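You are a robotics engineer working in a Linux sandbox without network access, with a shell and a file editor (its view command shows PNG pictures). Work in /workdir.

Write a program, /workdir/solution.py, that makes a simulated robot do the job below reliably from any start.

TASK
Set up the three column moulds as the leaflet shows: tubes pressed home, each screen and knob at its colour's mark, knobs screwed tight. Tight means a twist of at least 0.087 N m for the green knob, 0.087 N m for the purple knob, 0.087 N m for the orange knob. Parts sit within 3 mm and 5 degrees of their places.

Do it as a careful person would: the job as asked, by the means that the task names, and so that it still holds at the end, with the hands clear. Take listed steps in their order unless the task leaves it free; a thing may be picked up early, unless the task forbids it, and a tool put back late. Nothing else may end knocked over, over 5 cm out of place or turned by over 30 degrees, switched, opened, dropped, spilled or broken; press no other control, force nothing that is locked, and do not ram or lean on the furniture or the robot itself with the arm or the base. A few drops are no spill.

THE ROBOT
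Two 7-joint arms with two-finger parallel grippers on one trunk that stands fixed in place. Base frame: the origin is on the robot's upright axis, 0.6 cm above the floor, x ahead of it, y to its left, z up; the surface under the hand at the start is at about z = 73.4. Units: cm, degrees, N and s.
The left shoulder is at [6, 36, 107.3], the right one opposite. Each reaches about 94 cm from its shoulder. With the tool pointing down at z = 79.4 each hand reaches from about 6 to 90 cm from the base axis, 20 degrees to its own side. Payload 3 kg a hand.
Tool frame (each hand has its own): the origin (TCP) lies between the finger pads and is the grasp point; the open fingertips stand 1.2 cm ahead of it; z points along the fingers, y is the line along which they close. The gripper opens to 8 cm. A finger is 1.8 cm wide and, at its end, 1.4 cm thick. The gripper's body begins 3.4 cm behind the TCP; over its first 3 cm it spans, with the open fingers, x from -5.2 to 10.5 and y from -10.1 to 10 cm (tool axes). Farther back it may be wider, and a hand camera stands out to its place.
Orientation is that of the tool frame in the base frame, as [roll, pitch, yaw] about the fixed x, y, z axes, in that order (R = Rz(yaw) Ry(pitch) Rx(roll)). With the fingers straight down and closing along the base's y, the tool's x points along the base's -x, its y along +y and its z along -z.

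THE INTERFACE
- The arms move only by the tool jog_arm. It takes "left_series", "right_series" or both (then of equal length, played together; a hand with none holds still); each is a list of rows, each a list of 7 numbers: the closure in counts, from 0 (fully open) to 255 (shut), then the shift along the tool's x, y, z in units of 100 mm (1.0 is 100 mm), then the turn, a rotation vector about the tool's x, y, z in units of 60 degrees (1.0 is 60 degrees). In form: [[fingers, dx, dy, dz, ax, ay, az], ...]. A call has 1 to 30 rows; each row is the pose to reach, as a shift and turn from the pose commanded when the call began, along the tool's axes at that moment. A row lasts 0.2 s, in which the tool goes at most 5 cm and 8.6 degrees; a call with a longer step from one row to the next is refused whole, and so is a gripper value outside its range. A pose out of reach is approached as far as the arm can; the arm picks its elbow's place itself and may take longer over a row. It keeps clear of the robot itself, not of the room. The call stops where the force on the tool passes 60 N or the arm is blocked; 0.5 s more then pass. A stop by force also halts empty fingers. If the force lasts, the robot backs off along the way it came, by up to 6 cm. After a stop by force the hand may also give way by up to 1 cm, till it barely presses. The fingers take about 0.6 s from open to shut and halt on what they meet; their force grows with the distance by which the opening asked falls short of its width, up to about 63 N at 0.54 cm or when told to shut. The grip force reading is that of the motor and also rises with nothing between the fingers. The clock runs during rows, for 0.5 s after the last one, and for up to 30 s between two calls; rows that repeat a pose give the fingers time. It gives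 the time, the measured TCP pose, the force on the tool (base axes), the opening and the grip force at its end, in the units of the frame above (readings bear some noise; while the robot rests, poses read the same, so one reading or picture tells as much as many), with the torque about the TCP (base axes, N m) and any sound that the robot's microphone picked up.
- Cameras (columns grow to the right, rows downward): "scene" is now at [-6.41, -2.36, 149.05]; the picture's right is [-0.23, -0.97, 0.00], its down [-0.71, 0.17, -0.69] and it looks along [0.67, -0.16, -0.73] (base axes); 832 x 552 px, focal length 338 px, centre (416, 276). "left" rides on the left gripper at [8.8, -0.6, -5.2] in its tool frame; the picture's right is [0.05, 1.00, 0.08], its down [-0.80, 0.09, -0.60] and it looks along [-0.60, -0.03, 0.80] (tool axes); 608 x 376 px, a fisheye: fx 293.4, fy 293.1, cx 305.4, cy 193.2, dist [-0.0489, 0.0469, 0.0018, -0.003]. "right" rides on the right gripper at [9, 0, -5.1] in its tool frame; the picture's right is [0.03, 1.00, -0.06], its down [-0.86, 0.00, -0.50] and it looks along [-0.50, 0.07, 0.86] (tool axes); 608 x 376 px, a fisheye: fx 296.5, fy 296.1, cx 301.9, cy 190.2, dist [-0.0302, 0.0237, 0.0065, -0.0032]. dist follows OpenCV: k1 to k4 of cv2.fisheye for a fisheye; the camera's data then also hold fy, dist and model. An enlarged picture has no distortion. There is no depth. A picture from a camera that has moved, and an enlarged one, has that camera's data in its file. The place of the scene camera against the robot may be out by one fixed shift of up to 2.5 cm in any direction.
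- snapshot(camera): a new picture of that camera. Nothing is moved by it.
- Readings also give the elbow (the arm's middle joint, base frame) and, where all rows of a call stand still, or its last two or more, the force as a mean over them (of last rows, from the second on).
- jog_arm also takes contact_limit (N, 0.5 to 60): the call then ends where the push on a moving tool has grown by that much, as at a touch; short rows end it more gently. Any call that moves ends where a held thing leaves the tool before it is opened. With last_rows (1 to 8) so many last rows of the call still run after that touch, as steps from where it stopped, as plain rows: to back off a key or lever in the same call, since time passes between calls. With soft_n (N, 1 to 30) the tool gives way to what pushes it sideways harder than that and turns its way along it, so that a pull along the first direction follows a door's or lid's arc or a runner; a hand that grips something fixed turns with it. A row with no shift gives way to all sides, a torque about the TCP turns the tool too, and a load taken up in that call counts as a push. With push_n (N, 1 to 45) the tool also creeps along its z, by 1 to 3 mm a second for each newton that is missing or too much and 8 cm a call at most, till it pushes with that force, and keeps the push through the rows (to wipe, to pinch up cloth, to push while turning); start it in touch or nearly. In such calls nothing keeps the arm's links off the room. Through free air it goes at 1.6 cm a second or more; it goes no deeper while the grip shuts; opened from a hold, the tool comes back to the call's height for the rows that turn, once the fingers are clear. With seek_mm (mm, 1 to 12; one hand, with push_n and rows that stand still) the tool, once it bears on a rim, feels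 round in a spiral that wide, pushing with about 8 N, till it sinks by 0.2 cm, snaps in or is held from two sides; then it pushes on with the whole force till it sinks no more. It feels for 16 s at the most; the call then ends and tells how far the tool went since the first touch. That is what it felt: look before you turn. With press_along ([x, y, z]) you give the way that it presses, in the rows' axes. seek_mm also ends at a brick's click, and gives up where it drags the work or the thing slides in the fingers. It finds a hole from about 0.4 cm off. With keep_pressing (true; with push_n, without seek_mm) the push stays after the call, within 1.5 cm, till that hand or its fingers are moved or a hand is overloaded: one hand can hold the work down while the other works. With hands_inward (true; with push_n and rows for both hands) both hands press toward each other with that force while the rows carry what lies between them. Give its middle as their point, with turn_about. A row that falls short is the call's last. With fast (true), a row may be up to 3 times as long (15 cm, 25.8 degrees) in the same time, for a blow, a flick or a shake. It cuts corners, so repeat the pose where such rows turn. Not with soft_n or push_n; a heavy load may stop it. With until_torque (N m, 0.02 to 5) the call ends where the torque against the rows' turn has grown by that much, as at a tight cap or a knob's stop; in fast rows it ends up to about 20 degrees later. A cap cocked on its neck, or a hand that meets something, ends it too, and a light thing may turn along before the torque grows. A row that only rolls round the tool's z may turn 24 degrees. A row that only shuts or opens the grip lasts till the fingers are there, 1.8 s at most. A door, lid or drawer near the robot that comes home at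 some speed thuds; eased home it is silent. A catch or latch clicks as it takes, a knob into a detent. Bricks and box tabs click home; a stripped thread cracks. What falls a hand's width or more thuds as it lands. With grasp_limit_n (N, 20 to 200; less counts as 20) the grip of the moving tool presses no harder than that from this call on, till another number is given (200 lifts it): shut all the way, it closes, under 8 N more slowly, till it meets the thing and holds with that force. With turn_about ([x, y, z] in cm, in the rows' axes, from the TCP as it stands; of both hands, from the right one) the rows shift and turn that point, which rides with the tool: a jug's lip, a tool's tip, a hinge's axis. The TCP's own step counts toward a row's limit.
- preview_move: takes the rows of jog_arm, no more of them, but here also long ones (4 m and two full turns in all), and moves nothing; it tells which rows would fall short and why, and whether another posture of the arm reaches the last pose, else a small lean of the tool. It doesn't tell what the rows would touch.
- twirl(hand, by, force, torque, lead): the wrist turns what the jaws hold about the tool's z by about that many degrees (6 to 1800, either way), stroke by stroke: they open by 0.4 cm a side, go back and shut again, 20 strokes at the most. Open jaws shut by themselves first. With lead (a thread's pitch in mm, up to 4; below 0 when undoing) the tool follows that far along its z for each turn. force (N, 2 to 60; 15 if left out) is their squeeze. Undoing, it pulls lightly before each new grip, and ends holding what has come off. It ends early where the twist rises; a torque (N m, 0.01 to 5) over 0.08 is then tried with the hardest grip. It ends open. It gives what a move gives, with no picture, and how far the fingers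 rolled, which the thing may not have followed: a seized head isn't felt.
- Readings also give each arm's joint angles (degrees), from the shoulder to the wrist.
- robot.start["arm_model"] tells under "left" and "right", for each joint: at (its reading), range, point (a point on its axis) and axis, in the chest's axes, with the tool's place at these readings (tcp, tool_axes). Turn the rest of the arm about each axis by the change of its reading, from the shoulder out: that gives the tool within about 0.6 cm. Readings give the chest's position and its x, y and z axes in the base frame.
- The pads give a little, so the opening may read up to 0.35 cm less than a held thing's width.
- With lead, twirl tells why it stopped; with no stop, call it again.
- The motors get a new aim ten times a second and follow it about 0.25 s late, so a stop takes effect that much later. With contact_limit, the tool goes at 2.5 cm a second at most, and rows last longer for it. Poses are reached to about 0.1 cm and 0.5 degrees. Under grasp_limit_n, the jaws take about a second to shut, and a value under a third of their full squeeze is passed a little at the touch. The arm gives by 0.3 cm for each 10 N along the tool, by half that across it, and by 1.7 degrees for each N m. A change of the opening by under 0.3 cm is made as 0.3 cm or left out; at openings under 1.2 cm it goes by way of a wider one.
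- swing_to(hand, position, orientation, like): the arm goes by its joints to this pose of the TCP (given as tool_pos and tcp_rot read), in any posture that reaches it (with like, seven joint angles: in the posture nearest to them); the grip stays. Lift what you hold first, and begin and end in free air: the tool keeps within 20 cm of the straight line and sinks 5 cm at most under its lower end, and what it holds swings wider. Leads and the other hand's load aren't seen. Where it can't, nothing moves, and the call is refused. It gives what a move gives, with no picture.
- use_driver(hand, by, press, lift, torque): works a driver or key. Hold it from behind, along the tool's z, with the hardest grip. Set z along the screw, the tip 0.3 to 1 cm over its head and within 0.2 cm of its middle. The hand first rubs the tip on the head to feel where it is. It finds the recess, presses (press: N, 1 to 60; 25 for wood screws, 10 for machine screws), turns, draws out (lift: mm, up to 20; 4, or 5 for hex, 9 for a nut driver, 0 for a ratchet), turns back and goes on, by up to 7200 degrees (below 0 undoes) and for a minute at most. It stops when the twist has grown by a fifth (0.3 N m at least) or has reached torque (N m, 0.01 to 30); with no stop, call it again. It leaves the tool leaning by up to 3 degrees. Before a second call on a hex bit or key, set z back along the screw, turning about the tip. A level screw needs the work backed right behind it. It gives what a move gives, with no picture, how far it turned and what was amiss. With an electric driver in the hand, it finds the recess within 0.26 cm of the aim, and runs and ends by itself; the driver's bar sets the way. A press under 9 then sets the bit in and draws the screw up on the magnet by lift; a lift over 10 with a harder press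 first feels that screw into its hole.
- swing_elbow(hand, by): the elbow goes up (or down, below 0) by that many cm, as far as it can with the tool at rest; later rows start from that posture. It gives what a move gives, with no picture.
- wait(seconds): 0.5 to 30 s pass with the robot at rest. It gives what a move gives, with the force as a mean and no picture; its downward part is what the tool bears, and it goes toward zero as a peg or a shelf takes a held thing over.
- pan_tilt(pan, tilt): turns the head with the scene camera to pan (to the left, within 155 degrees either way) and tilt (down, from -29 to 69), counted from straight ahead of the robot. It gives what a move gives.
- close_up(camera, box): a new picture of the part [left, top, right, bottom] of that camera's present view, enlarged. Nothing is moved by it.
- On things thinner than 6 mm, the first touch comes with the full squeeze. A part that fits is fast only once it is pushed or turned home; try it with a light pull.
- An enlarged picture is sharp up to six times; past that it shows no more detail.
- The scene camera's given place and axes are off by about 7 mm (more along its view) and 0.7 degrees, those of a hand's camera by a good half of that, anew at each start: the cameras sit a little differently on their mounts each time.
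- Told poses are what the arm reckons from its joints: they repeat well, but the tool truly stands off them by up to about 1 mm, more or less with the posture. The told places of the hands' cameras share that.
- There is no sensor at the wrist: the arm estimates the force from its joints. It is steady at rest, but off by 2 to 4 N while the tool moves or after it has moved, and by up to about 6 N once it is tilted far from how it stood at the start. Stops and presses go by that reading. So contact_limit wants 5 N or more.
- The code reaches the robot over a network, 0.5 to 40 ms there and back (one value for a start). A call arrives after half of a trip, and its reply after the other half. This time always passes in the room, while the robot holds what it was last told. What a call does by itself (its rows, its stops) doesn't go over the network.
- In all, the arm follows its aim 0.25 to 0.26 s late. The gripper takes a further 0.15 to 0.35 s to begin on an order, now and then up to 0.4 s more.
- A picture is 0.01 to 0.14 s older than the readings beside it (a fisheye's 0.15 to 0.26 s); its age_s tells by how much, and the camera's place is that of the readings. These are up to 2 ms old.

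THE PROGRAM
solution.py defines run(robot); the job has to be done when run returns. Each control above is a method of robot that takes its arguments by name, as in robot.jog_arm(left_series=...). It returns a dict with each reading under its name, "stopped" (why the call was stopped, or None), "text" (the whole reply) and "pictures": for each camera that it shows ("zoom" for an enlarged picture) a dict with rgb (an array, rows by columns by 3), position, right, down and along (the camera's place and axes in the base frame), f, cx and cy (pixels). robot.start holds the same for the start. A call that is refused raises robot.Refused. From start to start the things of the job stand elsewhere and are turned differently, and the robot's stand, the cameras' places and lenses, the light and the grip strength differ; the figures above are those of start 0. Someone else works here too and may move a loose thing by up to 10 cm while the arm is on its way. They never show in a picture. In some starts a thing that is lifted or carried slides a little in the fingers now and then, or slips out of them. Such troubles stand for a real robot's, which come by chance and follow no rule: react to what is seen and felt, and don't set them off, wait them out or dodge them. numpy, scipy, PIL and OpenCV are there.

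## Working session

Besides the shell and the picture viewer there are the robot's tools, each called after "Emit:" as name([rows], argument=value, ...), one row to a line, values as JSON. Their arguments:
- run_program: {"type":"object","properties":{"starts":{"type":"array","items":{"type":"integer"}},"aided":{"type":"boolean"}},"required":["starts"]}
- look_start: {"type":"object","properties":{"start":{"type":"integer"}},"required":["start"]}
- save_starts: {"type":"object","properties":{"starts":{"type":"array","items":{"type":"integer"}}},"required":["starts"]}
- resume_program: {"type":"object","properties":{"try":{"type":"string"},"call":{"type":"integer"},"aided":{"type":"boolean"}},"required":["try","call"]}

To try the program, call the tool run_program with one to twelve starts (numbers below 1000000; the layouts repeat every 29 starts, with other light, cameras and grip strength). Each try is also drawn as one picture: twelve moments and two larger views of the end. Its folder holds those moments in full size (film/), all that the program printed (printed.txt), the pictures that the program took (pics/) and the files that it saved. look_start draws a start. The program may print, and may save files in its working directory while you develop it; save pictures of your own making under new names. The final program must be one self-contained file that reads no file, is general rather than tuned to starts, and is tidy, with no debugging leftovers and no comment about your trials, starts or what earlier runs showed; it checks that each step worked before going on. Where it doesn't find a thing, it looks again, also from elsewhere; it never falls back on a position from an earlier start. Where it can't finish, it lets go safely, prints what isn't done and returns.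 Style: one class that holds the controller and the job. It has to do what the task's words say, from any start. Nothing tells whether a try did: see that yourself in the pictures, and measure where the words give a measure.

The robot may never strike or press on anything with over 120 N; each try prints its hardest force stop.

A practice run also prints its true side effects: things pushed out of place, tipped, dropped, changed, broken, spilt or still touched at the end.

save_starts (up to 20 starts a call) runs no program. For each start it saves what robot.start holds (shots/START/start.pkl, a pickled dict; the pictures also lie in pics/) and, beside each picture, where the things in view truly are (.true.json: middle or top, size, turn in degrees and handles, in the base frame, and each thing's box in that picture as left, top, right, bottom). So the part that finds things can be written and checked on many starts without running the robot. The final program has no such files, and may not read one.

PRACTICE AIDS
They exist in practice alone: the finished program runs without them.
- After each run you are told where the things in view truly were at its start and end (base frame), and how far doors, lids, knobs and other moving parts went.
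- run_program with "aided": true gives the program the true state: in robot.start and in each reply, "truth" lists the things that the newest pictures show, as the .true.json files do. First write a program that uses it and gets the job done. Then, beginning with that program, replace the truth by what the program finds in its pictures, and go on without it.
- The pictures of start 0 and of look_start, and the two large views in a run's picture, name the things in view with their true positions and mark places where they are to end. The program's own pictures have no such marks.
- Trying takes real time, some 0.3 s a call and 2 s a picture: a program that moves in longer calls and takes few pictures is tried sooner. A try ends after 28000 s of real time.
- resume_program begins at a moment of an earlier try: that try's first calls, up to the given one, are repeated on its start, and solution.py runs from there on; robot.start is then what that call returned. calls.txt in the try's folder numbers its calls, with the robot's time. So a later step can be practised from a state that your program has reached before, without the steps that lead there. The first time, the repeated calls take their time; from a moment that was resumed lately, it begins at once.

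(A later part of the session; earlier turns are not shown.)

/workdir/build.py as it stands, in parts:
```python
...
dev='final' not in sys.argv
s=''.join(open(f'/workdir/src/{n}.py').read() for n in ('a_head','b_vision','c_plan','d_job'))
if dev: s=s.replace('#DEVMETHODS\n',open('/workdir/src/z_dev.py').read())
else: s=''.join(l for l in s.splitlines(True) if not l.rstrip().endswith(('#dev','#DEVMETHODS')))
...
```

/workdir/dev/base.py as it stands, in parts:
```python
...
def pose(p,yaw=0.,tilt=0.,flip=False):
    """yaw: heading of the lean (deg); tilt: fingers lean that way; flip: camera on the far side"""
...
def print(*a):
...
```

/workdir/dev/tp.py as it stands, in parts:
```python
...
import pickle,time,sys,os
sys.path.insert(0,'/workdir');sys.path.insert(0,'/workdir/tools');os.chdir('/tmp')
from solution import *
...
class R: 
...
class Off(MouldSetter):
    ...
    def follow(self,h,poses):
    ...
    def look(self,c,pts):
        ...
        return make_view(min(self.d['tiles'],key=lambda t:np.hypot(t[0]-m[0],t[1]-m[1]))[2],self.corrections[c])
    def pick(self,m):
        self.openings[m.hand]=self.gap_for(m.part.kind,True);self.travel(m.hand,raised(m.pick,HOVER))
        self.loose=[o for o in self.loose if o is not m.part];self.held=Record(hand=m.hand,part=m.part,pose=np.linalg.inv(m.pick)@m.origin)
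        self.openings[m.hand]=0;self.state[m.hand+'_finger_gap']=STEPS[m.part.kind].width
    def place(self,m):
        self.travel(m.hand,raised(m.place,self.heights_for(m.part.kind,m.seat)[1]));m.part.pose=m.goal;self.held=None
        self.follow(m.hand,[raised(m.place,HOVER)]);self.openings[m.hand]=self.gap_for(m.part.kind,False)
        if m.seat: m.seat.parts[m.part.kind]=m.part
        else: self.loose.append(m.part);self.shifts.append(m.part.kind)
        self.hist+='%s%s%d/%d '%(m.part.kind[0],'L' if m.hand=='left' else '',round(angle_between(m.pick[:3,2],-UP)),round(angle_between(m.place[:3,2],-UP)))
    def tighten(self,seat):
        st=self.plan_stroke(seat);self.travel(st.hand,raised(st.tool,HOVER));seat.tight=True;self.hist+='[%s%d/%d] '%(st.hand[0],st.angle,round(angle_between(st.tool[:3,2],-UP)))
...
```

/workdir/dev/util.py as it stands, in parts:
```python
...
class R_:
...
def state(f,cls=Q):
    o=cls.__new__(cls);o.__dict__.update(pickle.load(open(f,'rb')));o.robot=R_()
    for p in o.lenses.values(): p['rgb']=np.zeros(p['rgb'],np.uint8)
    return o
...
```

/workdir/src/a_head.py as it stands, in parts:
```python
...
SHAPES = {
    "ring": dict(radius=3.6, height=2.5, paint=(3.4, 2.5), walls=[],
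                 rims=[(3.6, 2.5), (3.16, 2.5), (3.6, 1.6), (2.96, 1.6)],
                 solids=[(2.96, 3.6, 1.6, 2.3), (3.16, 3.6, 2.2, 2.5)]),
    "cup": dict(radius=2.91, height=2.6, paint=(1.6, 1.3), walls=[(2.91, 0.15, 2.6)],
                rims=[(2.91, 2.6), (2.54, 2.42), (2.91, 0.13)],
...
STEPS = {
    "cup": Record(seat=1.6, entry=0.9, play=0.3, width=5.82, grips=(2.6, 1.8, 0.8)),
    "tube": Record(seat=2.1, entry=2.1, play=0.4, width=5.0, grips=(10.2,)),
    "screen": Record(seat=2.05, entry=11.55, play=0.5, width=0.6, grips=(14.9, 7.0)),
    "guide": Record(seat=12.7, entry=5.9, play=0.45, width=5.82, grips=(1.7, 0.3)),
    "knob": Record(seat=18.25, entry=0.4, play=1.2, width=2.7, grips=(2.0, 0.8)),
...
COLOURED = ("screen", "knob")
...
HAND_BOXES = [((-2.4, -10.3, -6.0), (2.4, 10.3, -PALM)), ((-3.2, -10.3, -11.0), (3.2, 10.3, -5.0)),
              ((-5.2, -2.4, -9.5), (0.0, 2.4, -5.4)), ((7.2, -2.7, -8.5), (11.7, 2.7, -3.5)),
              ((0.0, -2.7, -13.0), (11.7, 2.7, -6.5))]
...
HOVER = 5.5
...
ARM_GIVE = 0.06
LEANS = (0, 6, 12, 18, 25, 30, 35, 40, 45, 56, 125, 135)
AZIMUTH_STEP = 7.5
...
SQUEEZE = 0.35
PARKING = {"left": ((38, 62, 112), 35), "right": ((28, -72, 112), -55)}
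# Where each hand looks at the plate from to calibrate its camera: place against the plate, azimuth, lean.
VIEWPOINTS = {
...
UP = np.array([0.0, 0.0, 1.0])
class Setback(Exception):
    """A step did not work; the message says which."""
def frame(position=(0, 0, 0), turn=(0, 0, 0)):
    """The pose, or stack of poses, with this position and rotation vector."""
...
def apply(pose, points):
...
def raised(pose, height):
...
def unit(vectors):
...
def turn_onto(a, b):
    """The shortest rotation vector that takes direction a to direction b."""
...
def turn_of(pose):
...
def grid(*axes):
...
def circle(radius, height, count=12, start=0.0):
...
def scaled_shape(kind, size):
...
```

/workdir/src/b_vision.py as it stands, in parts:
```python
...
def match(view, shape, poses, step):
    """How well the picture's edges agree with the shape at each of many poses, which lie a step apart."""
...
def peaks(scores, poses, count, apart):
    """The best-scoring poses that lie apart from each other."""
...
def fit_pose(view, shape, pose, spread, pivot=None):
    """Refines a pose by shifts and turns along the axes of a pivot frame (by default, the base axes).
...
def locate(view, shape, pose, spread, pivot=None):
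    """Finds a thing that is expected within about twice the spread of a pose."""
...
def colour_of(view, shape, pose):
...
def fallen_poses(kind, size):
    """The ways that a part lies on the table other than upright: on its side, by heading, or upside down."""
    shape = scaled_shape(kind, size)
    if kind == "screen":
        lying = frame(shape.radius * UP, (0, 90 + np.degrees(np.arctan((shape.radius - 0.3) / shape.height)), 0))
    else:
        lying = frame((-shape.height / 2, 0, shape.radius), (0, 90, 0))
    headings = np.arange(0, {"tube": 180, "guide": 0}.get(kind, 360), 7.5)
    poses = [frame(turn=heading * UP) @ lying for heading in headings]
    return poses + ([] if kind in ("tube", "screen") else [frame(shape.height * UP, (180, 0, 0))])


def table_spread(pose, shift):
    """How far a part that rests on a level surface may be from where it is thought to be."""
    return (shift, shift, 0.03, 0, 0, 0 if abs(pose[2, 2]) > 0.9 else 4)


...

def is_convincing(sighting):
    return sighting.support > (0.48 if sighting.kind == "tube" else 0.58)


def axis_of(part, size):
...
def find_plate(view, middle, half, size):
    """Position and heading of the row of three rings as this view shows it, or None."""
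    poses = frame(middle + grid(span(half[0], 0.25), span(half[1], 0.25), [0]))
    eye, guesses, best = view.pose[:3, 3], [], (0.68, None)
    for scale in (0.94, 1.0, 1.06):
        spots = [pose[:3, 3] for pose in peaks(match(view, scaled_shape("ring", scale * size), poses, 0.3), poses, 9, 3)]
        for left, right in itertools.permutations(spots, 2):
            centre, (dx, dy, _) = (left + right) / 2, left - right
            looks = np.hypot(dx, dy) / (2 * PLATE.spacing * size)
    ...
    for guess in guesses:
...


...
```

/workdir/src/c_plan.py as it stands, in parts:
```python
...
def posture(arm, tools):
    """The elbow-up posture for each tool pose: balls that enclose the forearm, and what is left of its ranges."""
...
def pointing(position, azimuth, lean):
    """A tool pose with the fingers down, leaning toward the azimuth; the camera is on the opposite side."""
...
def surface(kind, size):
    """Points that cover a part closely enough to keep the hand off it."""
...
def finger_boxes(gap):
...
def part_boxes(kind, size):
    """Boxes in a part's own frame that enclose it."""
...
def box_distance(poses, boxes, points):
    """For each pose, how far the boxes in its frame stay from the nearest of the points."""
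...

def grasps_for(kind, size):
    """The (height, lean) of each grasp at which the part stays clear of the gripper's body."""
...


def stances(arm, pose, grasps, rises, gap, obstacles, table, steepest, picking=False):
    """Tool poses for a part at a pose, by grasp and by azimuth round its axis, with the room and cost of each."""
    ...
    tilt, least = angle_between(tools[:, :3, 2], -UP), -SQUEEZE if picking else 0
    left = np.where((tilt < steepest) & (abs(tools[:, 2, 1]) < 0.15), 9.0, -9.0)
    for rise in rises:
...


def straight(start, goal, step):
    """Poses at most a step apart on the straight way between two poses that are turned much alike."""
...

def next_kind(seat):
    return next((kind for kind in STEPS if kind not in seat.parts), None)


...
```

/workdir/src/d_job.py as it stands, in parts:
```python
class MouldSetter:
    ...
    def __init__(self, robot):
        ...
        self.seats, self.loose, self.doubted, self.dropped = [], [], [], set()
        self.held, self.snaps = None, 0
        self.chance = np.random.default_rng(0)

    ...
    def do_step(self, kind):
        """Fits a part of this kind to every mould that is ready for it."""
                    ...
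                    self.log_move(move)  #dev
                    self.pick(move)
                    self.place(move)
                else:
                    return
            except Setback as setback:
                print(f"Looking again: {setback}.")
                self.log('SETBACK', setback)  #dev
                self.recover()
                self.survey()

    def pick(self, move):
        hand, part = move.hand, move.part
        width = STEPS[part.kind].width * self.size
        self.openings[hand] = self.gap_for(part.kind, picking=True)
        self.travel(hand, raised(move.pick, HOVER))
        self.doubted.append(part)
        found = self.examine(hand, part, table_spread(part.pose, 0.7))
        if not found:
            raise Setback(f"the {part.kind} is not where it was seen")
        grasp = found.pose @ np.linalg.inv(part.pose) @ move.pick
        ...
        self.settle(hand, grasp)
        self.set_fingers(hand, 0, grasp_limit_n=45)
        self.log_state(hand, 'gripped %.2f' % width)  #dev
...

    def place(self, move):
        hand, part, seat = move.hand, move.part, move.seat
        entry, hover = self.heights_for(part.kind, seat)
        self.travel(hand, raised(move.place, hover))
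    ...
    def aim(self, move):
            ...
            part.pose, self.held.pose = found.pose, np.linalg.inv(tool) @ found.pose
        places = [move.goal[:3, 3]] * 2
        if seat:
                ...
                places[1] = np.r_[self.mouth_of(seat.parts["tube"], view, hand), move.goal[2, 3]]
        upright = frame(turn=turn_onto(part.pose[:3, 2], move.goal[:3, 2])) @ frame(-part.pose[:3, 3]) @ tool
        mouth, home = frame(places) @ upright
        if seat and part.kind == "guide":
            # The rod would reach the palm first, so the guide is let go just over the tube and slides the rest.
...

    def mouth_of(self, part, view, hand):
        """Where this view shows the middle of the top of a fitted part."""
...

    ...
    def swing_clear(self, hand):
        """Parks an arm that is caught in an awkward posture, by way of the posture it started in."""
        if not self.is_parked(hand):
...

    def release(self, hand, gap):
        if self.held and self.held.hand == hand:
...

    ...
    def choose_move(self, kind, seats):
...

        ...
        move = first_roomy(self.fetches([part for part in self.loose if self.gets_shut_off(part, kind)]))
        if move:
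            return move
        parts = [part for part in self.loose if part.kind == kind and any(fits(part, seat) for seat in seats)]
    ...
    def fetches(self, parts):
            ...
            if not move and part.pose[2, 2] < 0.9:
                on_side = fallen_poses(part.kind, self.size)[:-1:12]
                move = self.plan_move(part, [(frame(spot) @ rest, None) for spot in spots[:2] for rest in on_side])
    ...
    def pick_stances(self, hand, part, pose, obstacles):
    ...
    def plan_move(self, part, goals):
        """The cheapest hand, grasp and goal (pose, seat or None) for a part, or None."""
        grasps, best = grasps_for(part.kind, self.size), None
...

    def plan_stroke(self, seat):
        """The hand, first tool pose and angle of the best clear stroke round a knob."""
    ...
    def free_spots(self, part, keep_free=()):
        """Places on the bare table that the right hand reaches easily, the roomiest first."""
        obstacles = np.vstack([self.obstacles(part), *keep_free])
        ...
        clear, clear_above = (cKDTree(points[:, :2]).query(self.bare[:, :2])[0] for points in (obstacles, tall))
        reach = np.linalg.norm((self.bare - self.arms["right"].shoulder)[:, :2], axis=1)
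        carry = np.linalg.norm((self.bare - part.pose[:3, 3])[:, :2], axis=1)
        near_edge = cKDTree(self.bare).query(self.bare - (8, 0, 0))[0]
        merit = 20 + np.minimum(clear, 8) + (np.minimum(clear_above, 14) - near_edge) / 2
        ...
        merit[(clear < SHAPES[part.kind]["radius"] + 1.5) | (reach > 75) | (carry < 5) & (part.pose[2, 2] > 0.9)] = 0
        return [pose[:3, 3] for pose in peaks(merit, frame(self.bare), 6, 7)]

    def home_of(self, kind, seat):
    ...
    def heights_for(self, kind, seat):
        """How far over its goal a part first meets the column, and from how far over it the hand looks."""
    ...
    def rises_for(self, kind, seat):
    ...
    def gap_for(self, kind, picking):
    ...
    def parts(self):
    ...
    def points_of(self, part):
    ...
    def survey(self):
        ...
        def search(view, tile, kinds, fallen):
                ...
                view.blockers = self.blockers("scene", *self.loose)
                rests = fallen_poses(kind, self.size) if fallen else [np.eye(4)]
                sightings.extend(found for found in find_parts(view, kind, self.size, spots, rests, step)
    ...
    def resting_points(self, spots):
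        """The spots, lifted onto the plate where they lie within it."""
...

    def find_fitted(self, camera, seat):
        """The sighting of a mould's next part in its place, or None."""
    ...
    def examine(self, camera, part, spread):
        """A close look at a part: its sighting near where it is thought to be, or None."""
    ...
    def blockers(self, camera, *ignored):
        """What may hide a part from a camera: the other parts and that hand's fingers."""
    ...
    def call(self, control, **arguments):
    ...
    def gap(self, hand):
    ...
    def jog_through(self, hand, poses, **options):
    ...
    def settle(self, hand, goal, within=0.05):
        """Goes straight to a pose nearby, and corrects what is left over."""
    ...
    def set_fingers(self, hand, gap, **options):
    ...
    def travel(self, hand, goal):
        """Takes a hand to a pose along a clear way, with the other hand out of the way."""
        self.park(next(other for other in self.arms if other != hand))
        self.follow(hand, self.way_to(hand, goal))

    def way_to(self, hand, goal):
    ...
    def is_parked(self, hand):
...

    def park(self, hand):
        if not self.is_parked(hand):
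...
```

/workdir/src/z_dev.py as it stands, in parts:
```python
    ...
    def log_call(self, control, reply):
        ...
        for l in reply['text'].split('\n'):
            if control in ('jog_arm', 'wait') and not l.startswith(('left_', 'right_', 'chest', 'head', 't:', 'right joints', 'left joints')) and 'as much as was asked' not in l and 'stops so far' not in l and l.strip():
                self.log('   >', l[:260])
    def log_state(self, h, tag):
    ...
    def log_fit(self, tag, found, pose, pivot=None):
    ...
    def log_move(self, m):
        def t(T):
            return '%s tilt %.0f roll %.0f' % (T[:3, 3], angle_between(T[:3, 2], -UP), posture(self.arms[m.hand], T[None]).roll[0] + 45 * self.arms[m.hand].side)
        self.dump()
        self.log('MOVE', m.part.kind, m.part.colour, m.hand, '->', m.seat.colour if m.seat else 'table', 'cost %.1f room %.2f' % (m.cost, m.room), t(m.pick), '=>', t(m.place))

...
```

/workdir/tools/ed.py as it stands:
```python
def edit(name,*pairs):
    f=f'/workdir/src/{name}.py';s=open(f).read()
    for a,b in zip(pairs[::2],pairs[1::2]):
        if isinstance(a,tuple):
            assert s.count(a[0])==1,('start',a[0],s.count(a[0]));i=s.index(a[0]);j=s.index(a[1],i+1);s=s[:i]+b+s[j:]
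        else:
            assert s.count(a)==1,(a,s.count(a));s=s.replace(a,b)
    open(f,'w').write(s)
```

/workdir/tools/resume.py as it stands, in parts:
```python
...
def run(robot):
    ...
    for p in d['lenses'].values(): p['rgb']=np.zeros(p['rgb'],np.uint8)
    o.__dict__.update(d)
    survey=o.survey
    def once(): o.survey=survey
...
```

```bash
cd /workdir && cat > dev/ik.py <<'E'
from util import *
d=pickle.load(open('/workdir/runs/022_start2/state_0052.pkl','rb'));st=d['state']
def fk(hand,q):
    m=st['arm_model'][hand];T=np.eye(4);pts=[]
    for p,a,at,v in zip(m['point'],m['axis'],m['at'],q):
        pts.append(apply(T,np.array(p,float)));T=T@frame(p,np.array(a)*(v-at))@frame(-np.array(p))
    t=np.eye(4);t[:3,:3]=np.array(m['tool_axes']).T;t[:3,3]=m['tcp'];C=frame(st['chest position'])
    return C@T@t,apply(C,np.array(pts))
def ik(hand,goal,like):
    r=np.array(st['arm_model'][hand]['range']);best=None;rng=np.random.default_rng(0)
    for k in range(4):
        def f(q):
            E=np.linalg.inv(goal)@fk(hand,q)[0];return np.r_[E[:3,3],turn_of(E)/3,(q-like)/600]
        s=least_squares(f,np.clip(like+(k>0)*rng.normal(0,1,7)*(20,10,10,10,60,30,100),r[:,0]+1,r[:,1]-1),bounds=r.T,max_nfev=40)
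        if best is None or s.cost<best.cost: best=s
    return best.x.round(),np.abs(best.fun[:6]).max().round(2)
if __name__=='__main__':
    for hand,side in(('right',-1),('left',1)):
        print(hand,'park',ik(hand,pointing(*PARKING[hand],0),np.array([-50,-5,0,130,0,50,0.])))
        like=np.array([0,0,0,120,0,60,0.])
        for X in (48,55):
          P=np.array([X,0,112.])
          print(X,' taker',ik(hand,frame(P,(-90*side,0,0))@pointing((0,0,0),0,0),like))
          for tilt in (-20,0,45,90):
            print('  giver',tilt,ik(hand,pointing(P,-90*side,tilt),like),ik(hand,pointing(P,90*side,-tilt),like))
E
cd dev && python3 ik.py
```

```text
right park (array([-54., -24.,  -4., 136.,  -2.,  68.,  -2.]), np.float64(0.0))
48  taker (array([ 13.,  -4.,  10., 139., 107.,  74., -47.]), np.float64(0.0))
  giver -20 (array([ 25.,   9.,  23.,  99., -17.,  88., -40.]), np.float64(0.0)) (array([-66., -52.,  84.,  98.,  32.,  94., 103.]), np.float64(0.0))
  giver 0 (array([ 21.,  -1.,  20., 112.,   0.,  69., -50.]), np.float64(0.0)) (array([-55., -31.,  82., 111.,  31.,  76., 108.]), np.float64(0.0))
  giver 45 (array([ 24., -10.,   8., 131.,  57.,  47., -94.]), np.float64(0.0)) (array([ 16., -11.,  16., 131.,  59.,  48.,  85.]), np.float64(0.0))
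  giver 90 (array([  13.,   -4.,   10.,  139.,  107.,   74., -137.]), np.float64(0.0)) (array([ 14.,  -4.,   9., 139., 107.,  74.,  43.]), np.float64(0.0))
55  taker (array([  7.,   6.,  13., 127., 103.,  74., -44.]), np.float64(0.0))
  giver -20 (array([ 26.,  18.,  19.,  86., -20.,  91., -43.]), np.float64(0.0)) (array([ 87.,  28., -58.,  87.,   6.,  88., 119.]), np.float64(0.0))
  giver 0 (array([ 17.,   9.,  21., 100.,  -3.,  71., -51.]), np.float64(0.0)) (array([ 83.,  13., -51., 100.,  11.,  72., 119.]), np.float64(0.0))
  giver 45 (array([ 14.,   0.,  14., 120.,  54.,  50., -94.]), np.float64(0.0)) (array([ 14.,   0.,  14., 120.,  54.,  50.,  86.]), np.float64(0.0))
  giver 90 (array([   8.,    6.,   12.,  127.,  103.,   75., -134.]), np.float64(0.0)) (array([  6.,   6.,  14., 127., 103.,  74.,  46.]), np.float64(0.0))
left park (array([-43., -26.,   4., 138.,   2.,  68.,  -6.]), np.float64(0.0))
48  taker (array([ 13.,  -4.,  10., 139., 107.,  74., -47.]), np.float64(0.0))
  giver -20 (array([ 25.,   9.,  23., 100., -17.,  88., -40.]), np.float64(0.0)) (array([-66., -52.,  84.,  98.,  32.,  94., 103.]), np.float64(0.0))
  giver 0 (array([ 21.,  -1.,  20., 112.,   0.,  69., -50.]), np.float64(0.0)) (array([-55., -31.,  82., 111.,  31.,  76., 108.]), np.float64(0.0))
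  giver 45 (array([ 24., -10.,   8., 131.,  57.,  47., -94.]), np.float64(0.0)) (array([ 16., -11.,  16., 131.,  59.,  48.,  85.]), np.float64(0.0))
  giver 90 (array([  13.,   -4.,   10.,  139.,  107.,   74., -137.]), np.float64(0.0)) (array([ 14.,  -4.,   9., 139., 107.,  74.,  43.]), np.float64(0.0))
55  taker (array([  7.,   6.,  13., 127., 103.,  74., -44.]), np.float64(0.0))
  giver -20 (array([ 26.,  18.,  19.,  86., -20.,  91., -43.]), np.float64(0.0)) (array([ 87.,  28., -59.,  87.,   6.,  88., 119.]), np.float64(0.0))
  giver 0 (array([ 17.,   9.,  21., 100.,  -3.,  71., -51.]), np.float64(0.0)) (array([ 83.,  13., -51., 100.,  11.,  72., 119.]), np.float64(0.0))
  giver 45 (array([ 14.,   0.,  14., 120.,  54.,  50., -94.]), np.float64(0.0)) (array([ 14.,   0.,  14., 120.,  54.,  50.,  86.]), np.float64(0.0))
  giver 90 (array([   8.,    6.,   12.,  127.,  103.,   75., -134.]), np.float64(0.0)) (array([  6.,   6.,  14., 127., 103.,  74.,  46.]), np.float64(0.0))
```

```bash
cd /workdir && cp -r src bak/src_022 && cat > /tmp/e1.py <<'E'
import sys;sys.path.insert(0,'/workdir/tools')
from ed import edit
edit('a_head',
'width=5.0, grips=(10.2,))','width=5.0, grips=(10.2, 2.5))',
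'grips=(14.9, 7.0))','grips=(14.9, 10.0, 5.0))',
'LEANS = (0, 6, 12, 18, 25, 30, 35, 40, 45, 56, 125, 135)','LEANS = (0, 6, 12, 18, 25, 30, 35, 40, 45, 56, 75, 90, 100, 112, 125, 135, 145, 160, 180)',
'''PARKING = {"left": ((38, 62, 112), 35), "right": ((28, -72, 112), -55)}
''','''# Poses in free air (position, azimuth, lean): out of the way, and next to where the hands pass a part.
PARKING = {"left": ((38, 62, 112), 35, 0), "right": ((28, -72, 112), -55, 0)}
MEETING = {"left": ((57, 4, 112), 0, 0), "right": ((57, -4, 112), 0, 0)}
''')
edit('b_vision',
('''    if kind == "screen":
        lying''','def table_spread'),'''    if kind == "screen":
        lying = frame(shape.radius * UP, (0, 90 + np.degrees(np.arctan((shape.radius - 0.3) / shape.height)), 0))
    elif kind == "knob":
        lying = frame((-1.4 * size, 0, 0.64 * size), (0, 63, 0))
    else:
        lying = frame((-shape.height / 2, 0, shape.radius), (0, 90, 0))
    headings = np.arange(0, {"tube": 180, "guide": 0}.get(kind, 360), 7.5 if shape.height > 5 else 15)
    poses = [frame(turn=heading * UP) @ lying for heading in headings]
    return np.array(poses + ([] if shape.height > 5 else [frame(shape.height * UP, (180, 0, 0))]))


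''',
('def table_spread','def is_convincing'),'''def table_spread(kind, pose, shift):
    """How far a part that rests on a level surface may be from where it is thought to be."""
    return (shift, shift, 0.03, 0, 0, 0 if abs(pose[2, 2]) > 0.9 else 2 + 30 / SHAPES[kind]["height"])


def find_parts(view, kind, size, spots, rests, step):
    """Sightings of parts of one kind that rest in one of the given ways at one of the spots."""
    shape, sightings = scaled_shape(kind, size), []
    places = frame(spots)
    scores = np.array([match(view, shape, places @ rest, step) for rest in rests])
    for place in peaks(scores.max(0), places, 8, 1.5):
        near = np.linalg.norm(spots - place[:3, 3], axis=1) < 1
        starts = peaks(scores[:, near].ravel(), (places[near] @ rests[:, None]).reshape(-1, 4, 4), len(rests[:4]), 0.6)
        found = max((fit_pose(view, shape, pose, table_spread(kind, pose, 0.4)) for pose in starts),
                    key=lambda sighting: sighting.support)
        found.kind, found.colour = kind, colour_of(view, shape, found.pose) if kind in COLOURED else None
        if is_convincing(found) and found.visible > 0.7 and (found.colour or kind not in COLOURED):
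            sightings.append(found)
    return sightings


''',
'''    return sighting.support > (0.48 if sighting.kind == "tube" else 0.58)''',
'''    faint = sighting.kind == "tube" or sighting.kind in COLOURED and sighting.pose[2, 2] < 0.9
    return sighting.support > (0.48 if faint else 0.58)''',
'''        spots = [pose[:3, 3] for pose in peaks(match(view, scaled_shape("ring", scale * size), poses, 0.3), poses, 9, 3)]
''','''        scores = match(view, scaled_shape("ring", scale * size), poses, 0.3)
        spots = [pose[:3, 3] for pose in peaks(scores, poses, 9, 3)]
''')
edit('c_plan',
('def grasps_for','def stances'),'''def grasp_poses(grasps):
    """The tool poses in a part's frame for grasps, each given as (height, lean)."""
    return pointing(np.outer(grasps[:, 0], UP), 0 * grasps[:, 0], grasps[:, 1])


def grasps_for(kind, size):
    """The grasps at which a part stays clear of the gripper's body."""
    grasps = grid(np.array(STEPS[kind].grips) * size, sorted({sign * lean for lean in LEANS for sign in (-1, 1)}))
    return grasps[box_distance(grasp_poses(grasps), HAND_BOXES, surface(kind, size)) > 0.3]


def leave_top_free(kind, size, grasps):
    """At which of the grasps the other hand can take the part by its top, with the fingers crosswise."""
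    boxes = HAND_BOXES + finger_boxes(STEPS[kind].width * size) + finger_boxes(STEPS[kind].width * size + 2.2)
    points = np.vstack([grid(*np.linspace(*box, 7).T) for box in boxes])
    taker = pointing(STEPS[kind].grips[0] * size * UP, 90, 0)
    return box_distance(grasp_poses(grasps), boxes, apply(taker, points)) > 0.3


''',
'(abs(tools[:, 2, 1]) < 0.15)','(abs(tools[:, 2, 1]) < 0.3)')
edit('d_job',
'''        self.held, self.snaps = None, 0
''','''        self.held, self.snaps, self.setbacks = None, 0, 0
''',
'''                    self.pick(move)
                    self.place(move)
                else:
                    return
            except Setback as setback:
''','''                    self.pick(move)
                    if move.placer != move.picker:
                        self.pass_over(move)
                    self.place(move)
                else:
                    return
                self.setbacks = 0
            except Setback as setback:
                self.setbacks += 1
''',
'''        hand, part = move.hand, move.part
        width = STEPS[part.kind].width * self.size
''','''        hand, part = move.picker, move.part
''',
'''        found = self.examine(hand, part, table_spread(part.pose, 0.7))
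        if not found:
            raise Setback(f"the {part.kind} is not where it was seen")''','''        found = self.find_loose(hand, part)
        if not found:
            raise Setback(f"the {part.kind} is not where it was seen")''',
('''        self.set_fingers(hand, 0, grasp_limit_n=45)''','''        entry, hover = self.heights_for(part.kind, seat)'''),
'''        if not self.grip(hand, part):
            self.dropped.add(part.kind)
            raise Setback(f"the fingers did not close on the {part.kind}")
        self.doubted.pop()
        self.loose = [other for other in self.loose if other is not part]
        self.follow(hand, straight(self.tool(hand), raised(grasp, HOVER), 1.5))

    def grip(self, hand, part):
        """Shuts the fingers; tells whether they now hold the part."""
        self.set_fingers(hand, 0, grasp_limit_n=45)
        self.log_state(hand, 'gripped %.2f' % (STEPS[part.kind].width * self.size))  #dev
        if abs(self.gap(hand) - STEPS[part.kind].width * self.size) > 0.35:
            return False
        self.held = Record(hand=hand, part=part, pose=np.linalg.inv(self.tool(hand)) @ part.pose)
        # The pads centre the part and square it to themselves.
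        axis = self.held.pose[:3, 2]
        self.held.pose = frame(turn=turn_onto(axis, axis * (1, 0, 1))) @ self.held.pose
        self.held.pose[1, 3] = 0
        return True

    def pass_over(self, move):
        """Hands a fallen part to the other hand, which takes it by its top, with the fingers crosswise."""
        giver, taker, part = move.picker, move.placer, move.part
        side, opening = self.arms[taker].side, self.gap_for(part.kind, picking=True)
        self.travel(giver, pointing(*MEETING[giver]))
        self.swing(giver, pointing(MEETING[giver][0], 90 * side * np.sign(move.lean), move.lean / 2))
        self.see_held()
        grasp = (frame(apply(part.pose, STEPS[part.kind].grips[0] * self.size * UP), turn_onto(UP, part.pose[:3, 2]))
                 @ pointing((0, 0, 0), 0, 0))
        self.set_fingers(taker, opening)
        self.swing(taker, grasp @ frame(-12 * UP))
        self.settle(taker, grasp @ frame(-4 * UP))
        self.log_state(giver, 'giver'); self.log_state(taker, 'taker'); self.call("snapshot", camera="scene"); self.call("snapshot", camera=taker)  #dev
        if not self.jog_through(taker, straight(self.tool(taker), grasp, 0.4), contact_limit=12):
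            self.call("snapshot", camera="scene"); self.call("snapshot", camera=taker)  #dev
            self.grip(taker, part)
        free = other_hand(self.held.hand)
        self.set_fingers(free, opening)
        self.settle(free, self.tool(free) @ frame(-12 * UP), 1.0)
        self.park(free)
        self.swing(self.held.hand, pointing(*MEETING[self.held.hand]))
        if free == taker:
            raise Setback(f"the {taker} hand did not get hold of the {part.kind}")

    def place(self, move):
        hand, part, seat = move.placer, move.part, move.seat
''',
'''self.examine(hand, part, table_spread(part.pose, 0.7))
        if not found:
            self.dropped''','''self.find_loose(hand, part)
        if not found:
            self.dropped''',
('''        hand, part, seat = move.hand, move.part, move.seat
        tool, shape''','''        places = [move.goal[:3, 3]] * 2'''),
'''        hand, part, seat = move.placer, move.part, move.seat
        entry = raised(move.goal, self.heights_for(part.kind, seat)[0] - 1)
        view = self.see_held(apply(entry, circle(SHAPES[part.kind]["radius"] + 0.7, 0)))
''',
'''        upright = frame(turn=turn_onto(part.pose[:3, 2], move.goal[:3, 2])) @ frame(-part.pose[:3, 3]) @ tool
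        mouth, home = frame(places) @ upright
''','''        upright = frame(turn=turn_onto(part.pose[:3, 2], move.goal[:3, 2])) @ frame(-part.pose[:3, 3])
        mouth, home = frame(places) @ upright @ self.tool(hand)
''',
'''    def mouth_of(self''','''    def see_held(self, *points):
        """Notes how the held part sits in the fingers; gives the view, which also takes in the points."""
        hand, part = self.held.hand, self.held.part
        view = self.look(hand, np.vstack([apply(self.tool(hand) @ self.held.pose, surface(part.kind, self.size)), *points]))
        view.blockers = self.blockers(hand, part)
        tool = self.tool(hand)
        found = locate(view, scaled_shape(part.kind, self.size), tool @ self.held.pose, (0.3, 0.02, 0.5, 0.3, 4, 0.3), tool)
        self.log_fit('in hand', found, tool @ self.held.pose, tool)  #dev
        if found.support > 0.4:
            self.held.pose = np.linalg.inv(tool) @ found.pose
        part.pose = tool @ self.held.pose
        return view

    def mouth_of(self''',
('''        """Parks an arm that is caught''','    def release'),'''        """Parks an arm that is caught in an awkward posture, by swinging it up and back out of that posture."""
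        if not self.is_parked(hand):
            tool = self.tool(hand)
            back = 12 * unit(self.arms[hand].shoulder - tool[:3, 3]) + max(self.table + 32 - tool[2, 3], 0) * UP
            self.swing(hand, frame(back) @ tool)
            self.park(hand)

''',
('''                on_side = fallen_poses''','''            if move:
                yield'''),'''                rests = fallen_poses(part.kind, self.size)
                handy = rests[(rests[:, :3, 2] @ (-1, 0, 3 * part.pose[2, 2])).argmax()]
                move = self.plan_move(part, [(frame(spot) @ handy, None) for spot in spots])
''',
('''        """The cheapest hand, grasp and goal''','    def plan_stroke'),'''        """The cheapest hands, grasp and goal (pose, seat or None) for a part, or None."""
        grasps, best = grasps_for(part.kind, self.size), None
        origins, fallen = [part.pose], part.pose[2, 2] < 0.9
        if part.kind == "tube" and fallen:
            origins.append(part.pose @ frame(SHAPES["tube"]["height"] * self.size * UP, (0, 180, 0)))
        pairs = [(hand, hand) for hand in self.arms] + fallen * list(itertools.permutations(self.arms))
        for (picker, placer), origin in itertools.product(pairs, origins):
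            picks, holds = self.pick_stances(picker, part, origin, self.obstacles(part)), grasps
            picks.cost += self.variation(picks.cost.shape) + 3 * (placer == "left")
            if placer != picker:
                picks.cost += np.where(leave_top_free(part.kind, self.size, grasps), 6, np.inf)[:, None]
                holds = np.tile((grasps[0, 0], 0), (len(grasps), 1))
            makeshift = holds[:, 0] != grasps[0, 0]
            for rank, (goal, seat) in enumerate(goals):
                usable = np.flatnonzero(np.isfinite(picks.cost).any(1) & ~(makeshift & bool(seat)))
                obstacles = self.obstacles(part, *(seat.parts.values() if seat else ()))
                taken = box_distance(raised(goal, [0.2]), part_boxes(part.kind, self.size), obstacles) < 0
                if taken or not len(usable):
                    continue
                places = stances(self.arms[placer], goal, holds[usable], self.rises_for(part.kind, seat),
                                 self.gap_for(part.kind, picking=False), obstacles, self.table, 26 if seat else 60)
                places.cost += self.variation(places.cost.shape)
                costs = picks.cost[usable].min(1) + 1.5 * places.cost.min(1) + 2 * makeshift[usable]
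                k = costs.argmin()
                cost = costs[k] + (0 if seat else 0.5 * rank)
                if cost < (best.cost if best else np.inf):
                    stance = usable[k], picks.cost[usable[k]].argmin()
                    best = Record(cost=cost, picker=picker, placer=placer, part=part, origin=origin, goal=goal,
                                  seat=seat, lean=grasps[usable[k], 1], pick=picks.tools[stance],
                                  room=picks.room[stance], place=places.tools[k, places.cost[k].argmin()])
        return best

    def variation(self, shape):
        """Random costs that grow with each setback in a row, so that a failed move is not simply repeated."""
        return self.chance.random(shape) * min(self.setbacks, 4) ** 2 / 2

''',
'''fallen_poses(kind, self.size) if fallen else [np.eye(4)]''','''fallen_poses(kind, self.size) if fallen else np.eye(4)[None]''',
'''    def find_fitted(self''','''    def find_loose(self, camera, part):
        return self.examine(camera, part, table_spread(part.kind, part.pose, 0.7))

    def find_fitted(self''',
'''        self.park(next(other for other in self.arms if other != hand))
''','''        self.park(other_hand(hand))
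        if self.has_drifted(hand) and not self.held:
            self.park(hand)
''',
('''    def park(self''','#DEVMETHODS'),'''    def has_drifted(self, hand):
        """Whether the upper arm has rolled out of the elbow-up posture that the planning assumes."""
        return abs(self.state[f"{hand}_joint angles"][2]) > 28

    def park(self, hand):
        goal = pointing(*PARKING[hand])
        if not self.is_parked(hand) and self.tool(hand)[2, 3] < goal[2, 3] - 2:
            self.follow(hand, self.way_to(hand, goal))
        if not self.is_parked(hand) or self.has_drifted(hand):
            self.swing(hand, goal)

    def swing(self, hand, goal):
        """Goes through free air to a pose, in the elbow-up posture."""
        x, y, _ = goal[:3, 3] - self.arms[hand].shoulder
        self.call("swing_to", hand=hand, position=goal[:3, 3].tolist(),
                  orientation=Rotation.from_matrix(goal[:3, :3]).as_euler("xyz", degrees=True).tolist(),
                  like=[float(np.degrees(np.arctan2(-self.arms[hand].side * y, x))), -10, 0, 125, 0, 65, -20])
        self.log_state(hand, 'swung')  #dev
''')
edit('c_plan','def next_kind','''def other_hand(hand):
    return "left" if hand == "right" else "right"


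def next_kind''')
s=open('/workdir/src/z_dev.py').read()
s=s.replace('def t(T):','def t(T, h):').replace('self.arms[m.hand]','self.arms[h]').replace("m.part.colour, m.hand, '->'","m.part.colour, m.picker + ('' if m.picker == m.placer else ' PASS %d' % m.lean), '->'").replace("t(m.pick), '=>', t(m.place)","t(m.pick, m.picker), '=>', t(m.place, m.placer)").replace("('jog_arm', 'wait')","('jog_arm', 'wait', 'swing_to')")
open('/workdir/src/z_dev.py','w').write(s)
s=open('/workdir/dev/tp.py').read()
a,b=s.index('    def pick'),s.index('    def place');c=s.index('    def tighten')
s=s[:a]+'''    def swing(self,h,T): self.follow(h,[T]);self.state[h+'_joint angles']=[0]*7
    def pass_over(self,m):
        self.travel(m.picker,pointing(*MEETING[m.picker]));self.held=None;self.park(m.picker);self.swing(m.placer,pointing(*MEETING[m.placer]));self.hist+='PASS%d'%m.lean
        self.held=Record(hand=m.placer,part=m.part,pose=np.linalg.inv(pointing(STEPS[m.part.kind].grips[0]*self.size*UP,0,0)))
'''+s[a:b].replace('m.hand','m.picker')+s[b:c].replace('m.hand','m.placer')+s[c:]
open('/workdir/dev/tp.py','w').write(s)
s=open('/workdir/dev/util.py').read().replace("o.robot=R_()\n","o.robot=R_();o.__dict__.setdefault('setbacks',0)\n");open('/workdir/dev/util.py','w').write(s)
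s=open('/workdir/tools/resume.py').read().replace("    o.__dict__.update(d)\n","    o.setbacks=0;o.__dict__.update(d)\n");open('/workdir/tools/resume.py','w').write(s)
E
python3 /tmp/e1.py && python3 build.py && cd dev && cat > cover.py <<'E'
"""how many random fallen poses can be planned to the seat"""
from util import *
from tp import Off
import copy,warnings;warnings.filterwarnings('ignore')
rng=np.random.default_rng(int(sys.argv[1]));N=int(sys.argv[2])
for kind in STEPS:
    g=grasps_for(kind,1);print(kind,[(h,l) for h,l in g[leave_top_free(kind,1,g)].tolist()]) if N==0 else 0
for kind,updown in (('cup',1),('cup',0),('tube',0),('screen',0),('guide',1),('knob',0),('knob',1)):
    if sys.argv[3:] and kind not in sys.argv[3:]: continue
    res=[];t0=time.time()
    for n in range(N):
        run='/workdir/runs/017_start%d'%rng.choice([1,3,4,9,12,16,18])
        for f in sorted(glob.glob(run+'/state_*'))[::-1]:
            o=state(f,Off)
            if sum(kind in s.parts for s in o.seats)==2: break
        o.rows=0;o.shifts=[];o.hist='';o.quiet=True;o.recover=lambda:(_ for _ in()).throw(RuntimeError('x'))
        for s in o.seats: s.tight=True
        p=[p for p in o.loose if p.kind==kind][0];R=fallen_poses(kind,o.size)
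        while 1:
            sp=o.bare[rng.integers(len(o.bare))]
            p.pose=frame(sp)@(R[-1] if updown else R[rng.integers(len(R)-1)])
            P=o.points_of(p)
            if cKDTree(o.obstacles(p)).query(P)[0].min()>1 and P[:,0].min()>52 and P[:,0].mean()<88 and -60<P[:,1].mean()<22 and (o.resting_points(P)==P).all(): break
        where='%s h%d'%(P.mean(0)[:2].round(),np.degrees(np.arctan2(p.pose[1,2],p.pose[0,2])))
        import io,contextlib
        with contextlib.redirect_stdout(io.StringIO()) as out:
            try: o.do_step(kind)
            except RuntimeError: pass
        ok=all(kind in s.parts for s in o.seats);res.append(ok)
        print('  ',kind,updown,where,'ok' if ok else 'FAIL '+out.getvalue().strip()[14:],o.hist[:70])
    if N: print(kind,updown,np.mean(res),'%.0fs'%(time.time()-t0))
E
python3 cover.py 0 0; python3 cover.py 0 6
```

```text
1579 lines
cup [(2.6, -180.0), (2.6, 180.0), (1.8, -180.0), (1.8, -160.0), (1.8, -145.0), (1.8, 145.0), (1.8, 160.0), (1.8, 180.0), (0.8, -180.0), (0.8, -160.0), (0.8, -145.0), (0.8, 125.0), (0.8, 135.0), (0.8, 145.0), (0.8, 160.0), (0.8, 180.0)]
tube [(2.5, -180.0), (2.5, 90.0), (2.5, 100.0), (2.5, 180.0)]
screen [(10.0, -125.0), (10.0, 90.0), (5.0, -112.0), (5.0, -100.0), (5.0, 75.0), (5.0, 90.0), (5.0, 100.0), (5.0, 112.0)]
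guide [(1.7, -180.0), (1.7, -160.0), (1.7, 160.0), (1.7, 180.0), (0.3, -180.0), (0.3, -160.0), (0.3, -145.0), (0.3, 135.0), (0.3, 145.0), (0.3, 160.0), (0.3, 180.0)]
knob [(2.0, -180.0), (2.0, -160.0), (2.0, 160.0), (2.0, 180.0), (0.8, -180.0), (0.8, -160.0), (0.8, -145.0), (0.8, 135.0), (0.8, 145.0), (0.8, 160.0), (0.8, 180.0)]Traceback (most recent call last):
  File "/workdir/dev/cover.py", line 27, in <module>
    try: o.do_step(kind)
         ~~~~~~~~~^^^^^^
  File "/workdir/solution.py", line 790, in do_step
    move = self.choose_move(kind, ready)
  File "/workdir/solution.py", line 1091, in choose_move
    moves = [self.plan_move(part, [(self.home_of(kind, seat), seat) for seat in seats if fits(part, seat)])
             ~~~~~~~~~~~~~~^^^^^^^^^^^^^^^^^^^^^^^^^^^^^^^^^^^^^^^^^^^^^^^^^^^^^^^^^^^^^^^^^^^^^^^^^^^^^^^^
  File "/workdir/solution.py", line 1139, in plan_move
    pairs = [(hand, hand) for hand in self.arms] + fallen * list(itertools.permutations(self.arms))
                                                   ~~~~~~~^~~~~~~~~~~~~~~~~~~~~~~~~~~~~~~~~~~~~~~~~
TypeError: can't multiply sequence by non-int of type 'numpy.bool'
```

```bash
cd /workdir && python3 - <<'E'
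import sys;sys.path.insert(0,'/workdir/tools')
from ed import edit
edit('d_job','''        pairs = [(hand, hand) for hand in self.arms] + fallen * list(itertools.permutations(self.arms))
''','''        pairs = itertools.product(self.arms, self.arms) if fallen else zip(self.arms, self.arms)
''')
E
python3 build.py; cd dev; export OMP_NUM_THREADS=1; (python3 cover.py 0 8 cup tube guide > /tmp/c1.txt 2>&1 &); python3 cover.py 0 10 screen knob; sleep 20; cat /tmp/c1.txt
```

```text
1579 lines
   screen 0 [ 81. -56.] h22 FAIL  s4/8 s4/4 s4/4 s4/4 s4/4 s4/4 s4/4 s4/4 s4/4 s4/4 s4/4 s4/4 s4/4 s4/4 
   screen 0 [ 76. -57.] h-59 FAIL  s4/4 s4/4 s4/4 s4/4 s4/4 s4/4 s4/4 s4/4 s4/4 s4/4 s4/4 s4/4 s4/4 s4/4 
   screen 0 [ 80. -46.] h165 FAIL  s4/4 s4/4 s4/4 s4/4 s4/4 s4/4 s4/4 s4/4 s4/4 s4/4 s4/4 s4/4 s4/4 s4/4 
   screen 0 [ 72. -56.] h37 ok PASS100sL4/0 s12/12 
   screen 0 [87.  4.] h-82 FAIL  there is no clear way to take a screen. 
   screen 0 [ 66. -48.] h-37 ok PASS100sL4/0 s0/0 
   screen 0 [ 60. -42.] h-112 ok s51/45 s0/0 
   screen 0 [ 79. -55.] h22 FAIL  s4/8 s4/4 s4/4 s4/4 s4/4 s4/4 s4/4 s4/4 s4/4 s4/4 s4/4 s4/4 s4/4 s4/4 
   screen 0 [78. 16.] h-112 ok PASS100s4/0 s12/12 
   screen 0 [80. 18.] h14 ok PASS100s4/0 s6/6 
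screen 0 0.5 139s
   knob 0 [ 70. -27.] h-15 ok k14/12 k19/45 k0/0 
   knob 0 [65.  2.] h-165 ok k19/45 k0/0 
   knob 0 [ 76. -35.] h-45 ok k24/40 k6/6 
   knob 0 [70. 16.] h-30 ok kL18/45 k6/6 
   knob 0 [ 79. -41.] h-135 ok k38/25 
   knob 0 [ 73. -32.] h-135 ok k38/25 
   knob 0 [65.  2.] h119 ok k45/18 
   knob 0 [ 63. -56.] h165 ok k18/45 k6/6 
   knob 0 [87. 17.] h135 ok kL45/18 
   knob 0 [ 66. -37.] h-90 ok k45/18 
knob 0 1.0 9s
   knob 1 [ 64. -31.] h-90 ok PASS-180kL0/0 k12/12 
   knob 1 [78. 15.] h-90 ok PASS-180k0/0 
   knob 1 [73. 11.] h-90 ok PASS-180k0/0 k6/6 
   knob 1 [ 68. -45.] h-90 FAIL  k0/0 k0/0 k0/0 k0/0 k0/0 k0/0 k0/0 k0/0 k0/0 k0/0 k0/0 k0/0 k0/0 k0/0 
   knob 1 [84.  3.] h-90 ok PASS-160k20/0 k12/12 
   knob 1 [82.  4.] h-90 ok PASS-160k20/0 k6/6 
   knob 1 [ 64. -56.] h-90 FAIL  k0/0 k0/0 k0/0 k0/0 k0/0 k0/0 k0/0 k0/0 k0/0 k0/0 k0/0 k0/0 k0/0 k0/0 
   knob 1 [ 68. -49.] h-90 FAIL  k0/0 k0/0 k0/0 k0/0 k0/0 k0/0 k0/0 k0/0 k0/0 k0/0 k0/0 k0/0 k0/0 k0/0 
   knob 1 [ 64. -39.] h-90 FAIL  k0/0 k0/0 k0/0 k0/0 k0/0 k0/0 k0/0 k0/0 k0/0 k0/0 k0/0 k0/0 k0/0 k0/0 
   knob 1 [ 60. -27.] h-90 ok PASS160k20/0 
knob 1 0.6 132s
```

```bash
cd /workdir && pkill -f cover.py; cat /tmp/c1.txt | head; python3 - <<'E'
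import sys;sys.path.insert(0,'/workdir/tools')
from ed import edit
edit('d_job','''        """Places on the bare table that the right hand reaches easily, the roomiest first."""''','''        """Places on the bare table that the right hand reaches, the roomiest first, then some for both hands."""''',
'''        reach = np.linalg.norm((self.bare - self.arms["right"].shoulder)[:, :2], axis=1)
        carry = np.linalg.norm((self.bare - part.pose[:3, 3])[:, :2], axis=1)
''','''        reach, left_reach, carry = (np.linalg.norm((self.bare - start)[:, :2], axis=1) for start in
                                    (self.arms["right"].shoulder, self.arms["left"].shoulder, part.pose[:3, 3]))
''',
'''        return [pose[:3, 3] for pose in peaks(merit, frame(self.bare), 6, 7)]
''','''        places = frame(self.bare)
        return [pose[:3, 3] for pose in peaks(merit, places, 5, 7) + peaks(merit * (left_reach < 75), places, 3, 7)]
''')
E
python3 build.py; cd dev; export OMP_NUM_THREADS=1; (python3 -u cover.py 0 6 cup tube guide > /tmp/c1.txt 2>&1 &); python3 cover.py 0 14 screen knob | grep -v "knob.*ok"; sleep 60; cat /tmp/c1.txt
```

```text
1580 lines
   screen 0 [ 81. -56.] h22 ok PASS100sL4/0 s12/12 
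   screen 0 [ 76. -57.] h-59 ok PASS100sL4/0 s6/6 
   screen 0 [ 80. -46.] h165 ok PASS-100sL4/0 s6/6 
   screen 0 [ 72. -56.] h37 ok PASS100sL4/0 s12/12 
   screen 0 [87.  4.] h-82 FAIL  there is no clear way to take a screen. 
   screen 0 [ 66. -48.] h-37 ok PASS100sL4/0 s0/0 
   screen 0 [ 60. -42.] h-112 ok PASS-100sL4/0 s0/0 
   screen 0 [ 79. -55.] h22 ok PASS100sL4/0 s12/12 
   screen 0 [78. 16.] h-112 ok PASS100s4/0 s12/12 
   screen 0 [80. 18.] h14 ok PASS100s4/0 s6/6 
   screen 0 [ 80. -48.] h-30 ok PASS100sL4/0 s0/0 
   screen 0 [74.  2.] h67 ok gL12/12 PASS90s6/0 
   screen 0 [ 65. -32.] h-142 ok PASS-100sL4/0 s12/12 
   screen 0 [ 69. -35.] h-142 ok PASS-100sL4/0 s6/6 
screen 0 0.9285714285714286 42s
   knob 0 [77.  6.] h-15 FAIL  there is no clear way to take a knob. 
knob 0 0.9285714285714286 10s
knob 1 1.0 23s
   cup 1 [ 63. -31.] h-90 ok PASS-180cL0/0 c6/6 
   cup 1 [ 62. -46.] h-90 ok PASS-180cL0/0 c6/6 
   cup 1 [69. -0.] h-90 ok PASS-180c0/0 
   cup 1 [70.  8.] h-90 ok PASS-180c0/0 
   cup 1 [ 72. -60.] h-90 ok PASS160cL20/0 c6/6 
   cup 1 [ 72. -41.] h-90 ok PASS-160cL20/0 c6/6 
cup 1 1.0 20s
   cup 0 [ 85. -48.] h165 ok s0/0 c0/0 PASS-145cL55/0 c6/6 
   cup 0 [ 64. -54.] h-120 FAIL  c0/0 c0/0 c0/0 c0/0 c0/0 c0/0 c0/0 c0/0 c0/0 c0/0 c0/0 c0/0 c0/0 c0/0 
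   cup 0 [ 66. -13.] h135 ok PASS-145cL56/0 c6/6 
   cup 0 [77.  8.] h-45 FAIL  c15/0 c0/0 c0/0 c0/0 c0/0 c0/0 c0/0 c0/0 c0/0 c0/0 c0/0 c0/0 c0/0 c0/0
```

```bash
cd /workdir && pkill -f cover.py; python3 - <<'E'
import sys;sys.path.insert(0,'/workdir/tools')
from ed import edit
edit('d_job',('''                rests = fallen_poses(part.kind, self.size)
                handy''','''            if move:
                yield'''),'''                rest = frame(part.pose[:3, 3] - axis_of(part, self.size).mean(0)) @ frame(turn=turn_of(part.pose))
                rest[2, 3] -= apply(rest, surface(part.kind, self.size))[:, 2].min()
                move = self.plan_move(part, [(frame(spot, self.chance.uniform(0, 360) * UP) @ rest, None)
                                             for spot in spots])
''')
edit('d_job',('''                rest = frame(part.pose[:3, 3] - axis_of''','''            if move:
                yield'''),'''                rests = [rest for rest in fallen_poses(part.kind, self.size) if abs(rest[2, 2] - part.pose[2, 2]) < 0.3]
                move = self.plan_move(part, [(frame(spot) @ self.chance.choice(rests), None) for spot in spots])
''')
E
cat > /tmp/x_kind.py <<'E'
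class Job(MouldSetter):
    def tighten(self, seat):
        seat.tight = True
    def do_step(self, kind):
        if kind == 'screen': super().do_step(kind)
E
ls runs/022_start8/state_* runs/022_start7/state_* | tr '\n' ' '; python3 tools/resume.py runs/022_start8/state_0315.pkl /tmp/x_kind.py
```

```text
runs/022_start7/state_0053.pkl runs/022_start7/state_0073.pkl runs/022_start7/state_0092.pkl runs/022_start7/state_0111.pkl runs/022_start7/state_0129.pkl runs/022_start7/state_0140.pkl runs/022_start7/state_0158.pkl runs/022_start7/state_0179.pkl runs/022_start7/state_0214.pkl runs/022_start7/state_0249.pkl runs/022_start7/state_0269.pkl runs/022_start7/state_0304.pkl runs/022_start7/state_0329.pkl runs/022_start7/state_0349.pkl runs/022_start7/state_0369.pkl runs/022_start7/state_0388.pkl runs/022_start7/state_0408.pkl runs/022_start7/state_0462.pkl runs/022_start7/state_0480.pkl runs/022_start7/state_0491.pkl runs/022_start8/state_0052.pkl runs/022_start8/state_0073.pkl runs/022_start8/state_0091.pkl runs/022_start8/state_0109.pkl runs/022_start8/state_0126.pkl runs/022_start8/state_0156.pkl runs/022_start8/state_0188.pkl runs/022_start8/state_0201.pkl runs/022_start8/state_0215.pkl runs/022_start8/state_0247.pkl runs/022_start8/state_0266.pkl runs/022_start8/state_0288.pkl runs/022_start8/state_0301.pkl runs/022_start8/state_0315.pkl runs/022_start8/state_0335.pkl runs/022_start8/state_0353.pkl runs/022_start8/state_0372.pkl runs/022_start8/state_0390.pkl runs/022_start8/state_0410.pkl runs/022_start8/state_0429.pkl runs/022_start8/state_0449.pkl runs/022_start8/state_0467.pkl runs/022_start8/state_0487.pkl runs/022_start8/state_0504.pkl runs/022_start8/state_0522.pkl runs/022_start8/state_0541.pkl runs/022_start8/state_0559.pkl runs/022_start8/state_0579.pkl runs/022_start8/state_0599.pkl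 runs/022_start8/state_0617.pkl runs/022_start8/state_0634.pkl runs/022_start8/state_0656.pkl runs/022_start8/state_0676.pkl runs/022_start8/state_0695.pkl runs/022_start8/state_0713.pkl 1579 lines
```

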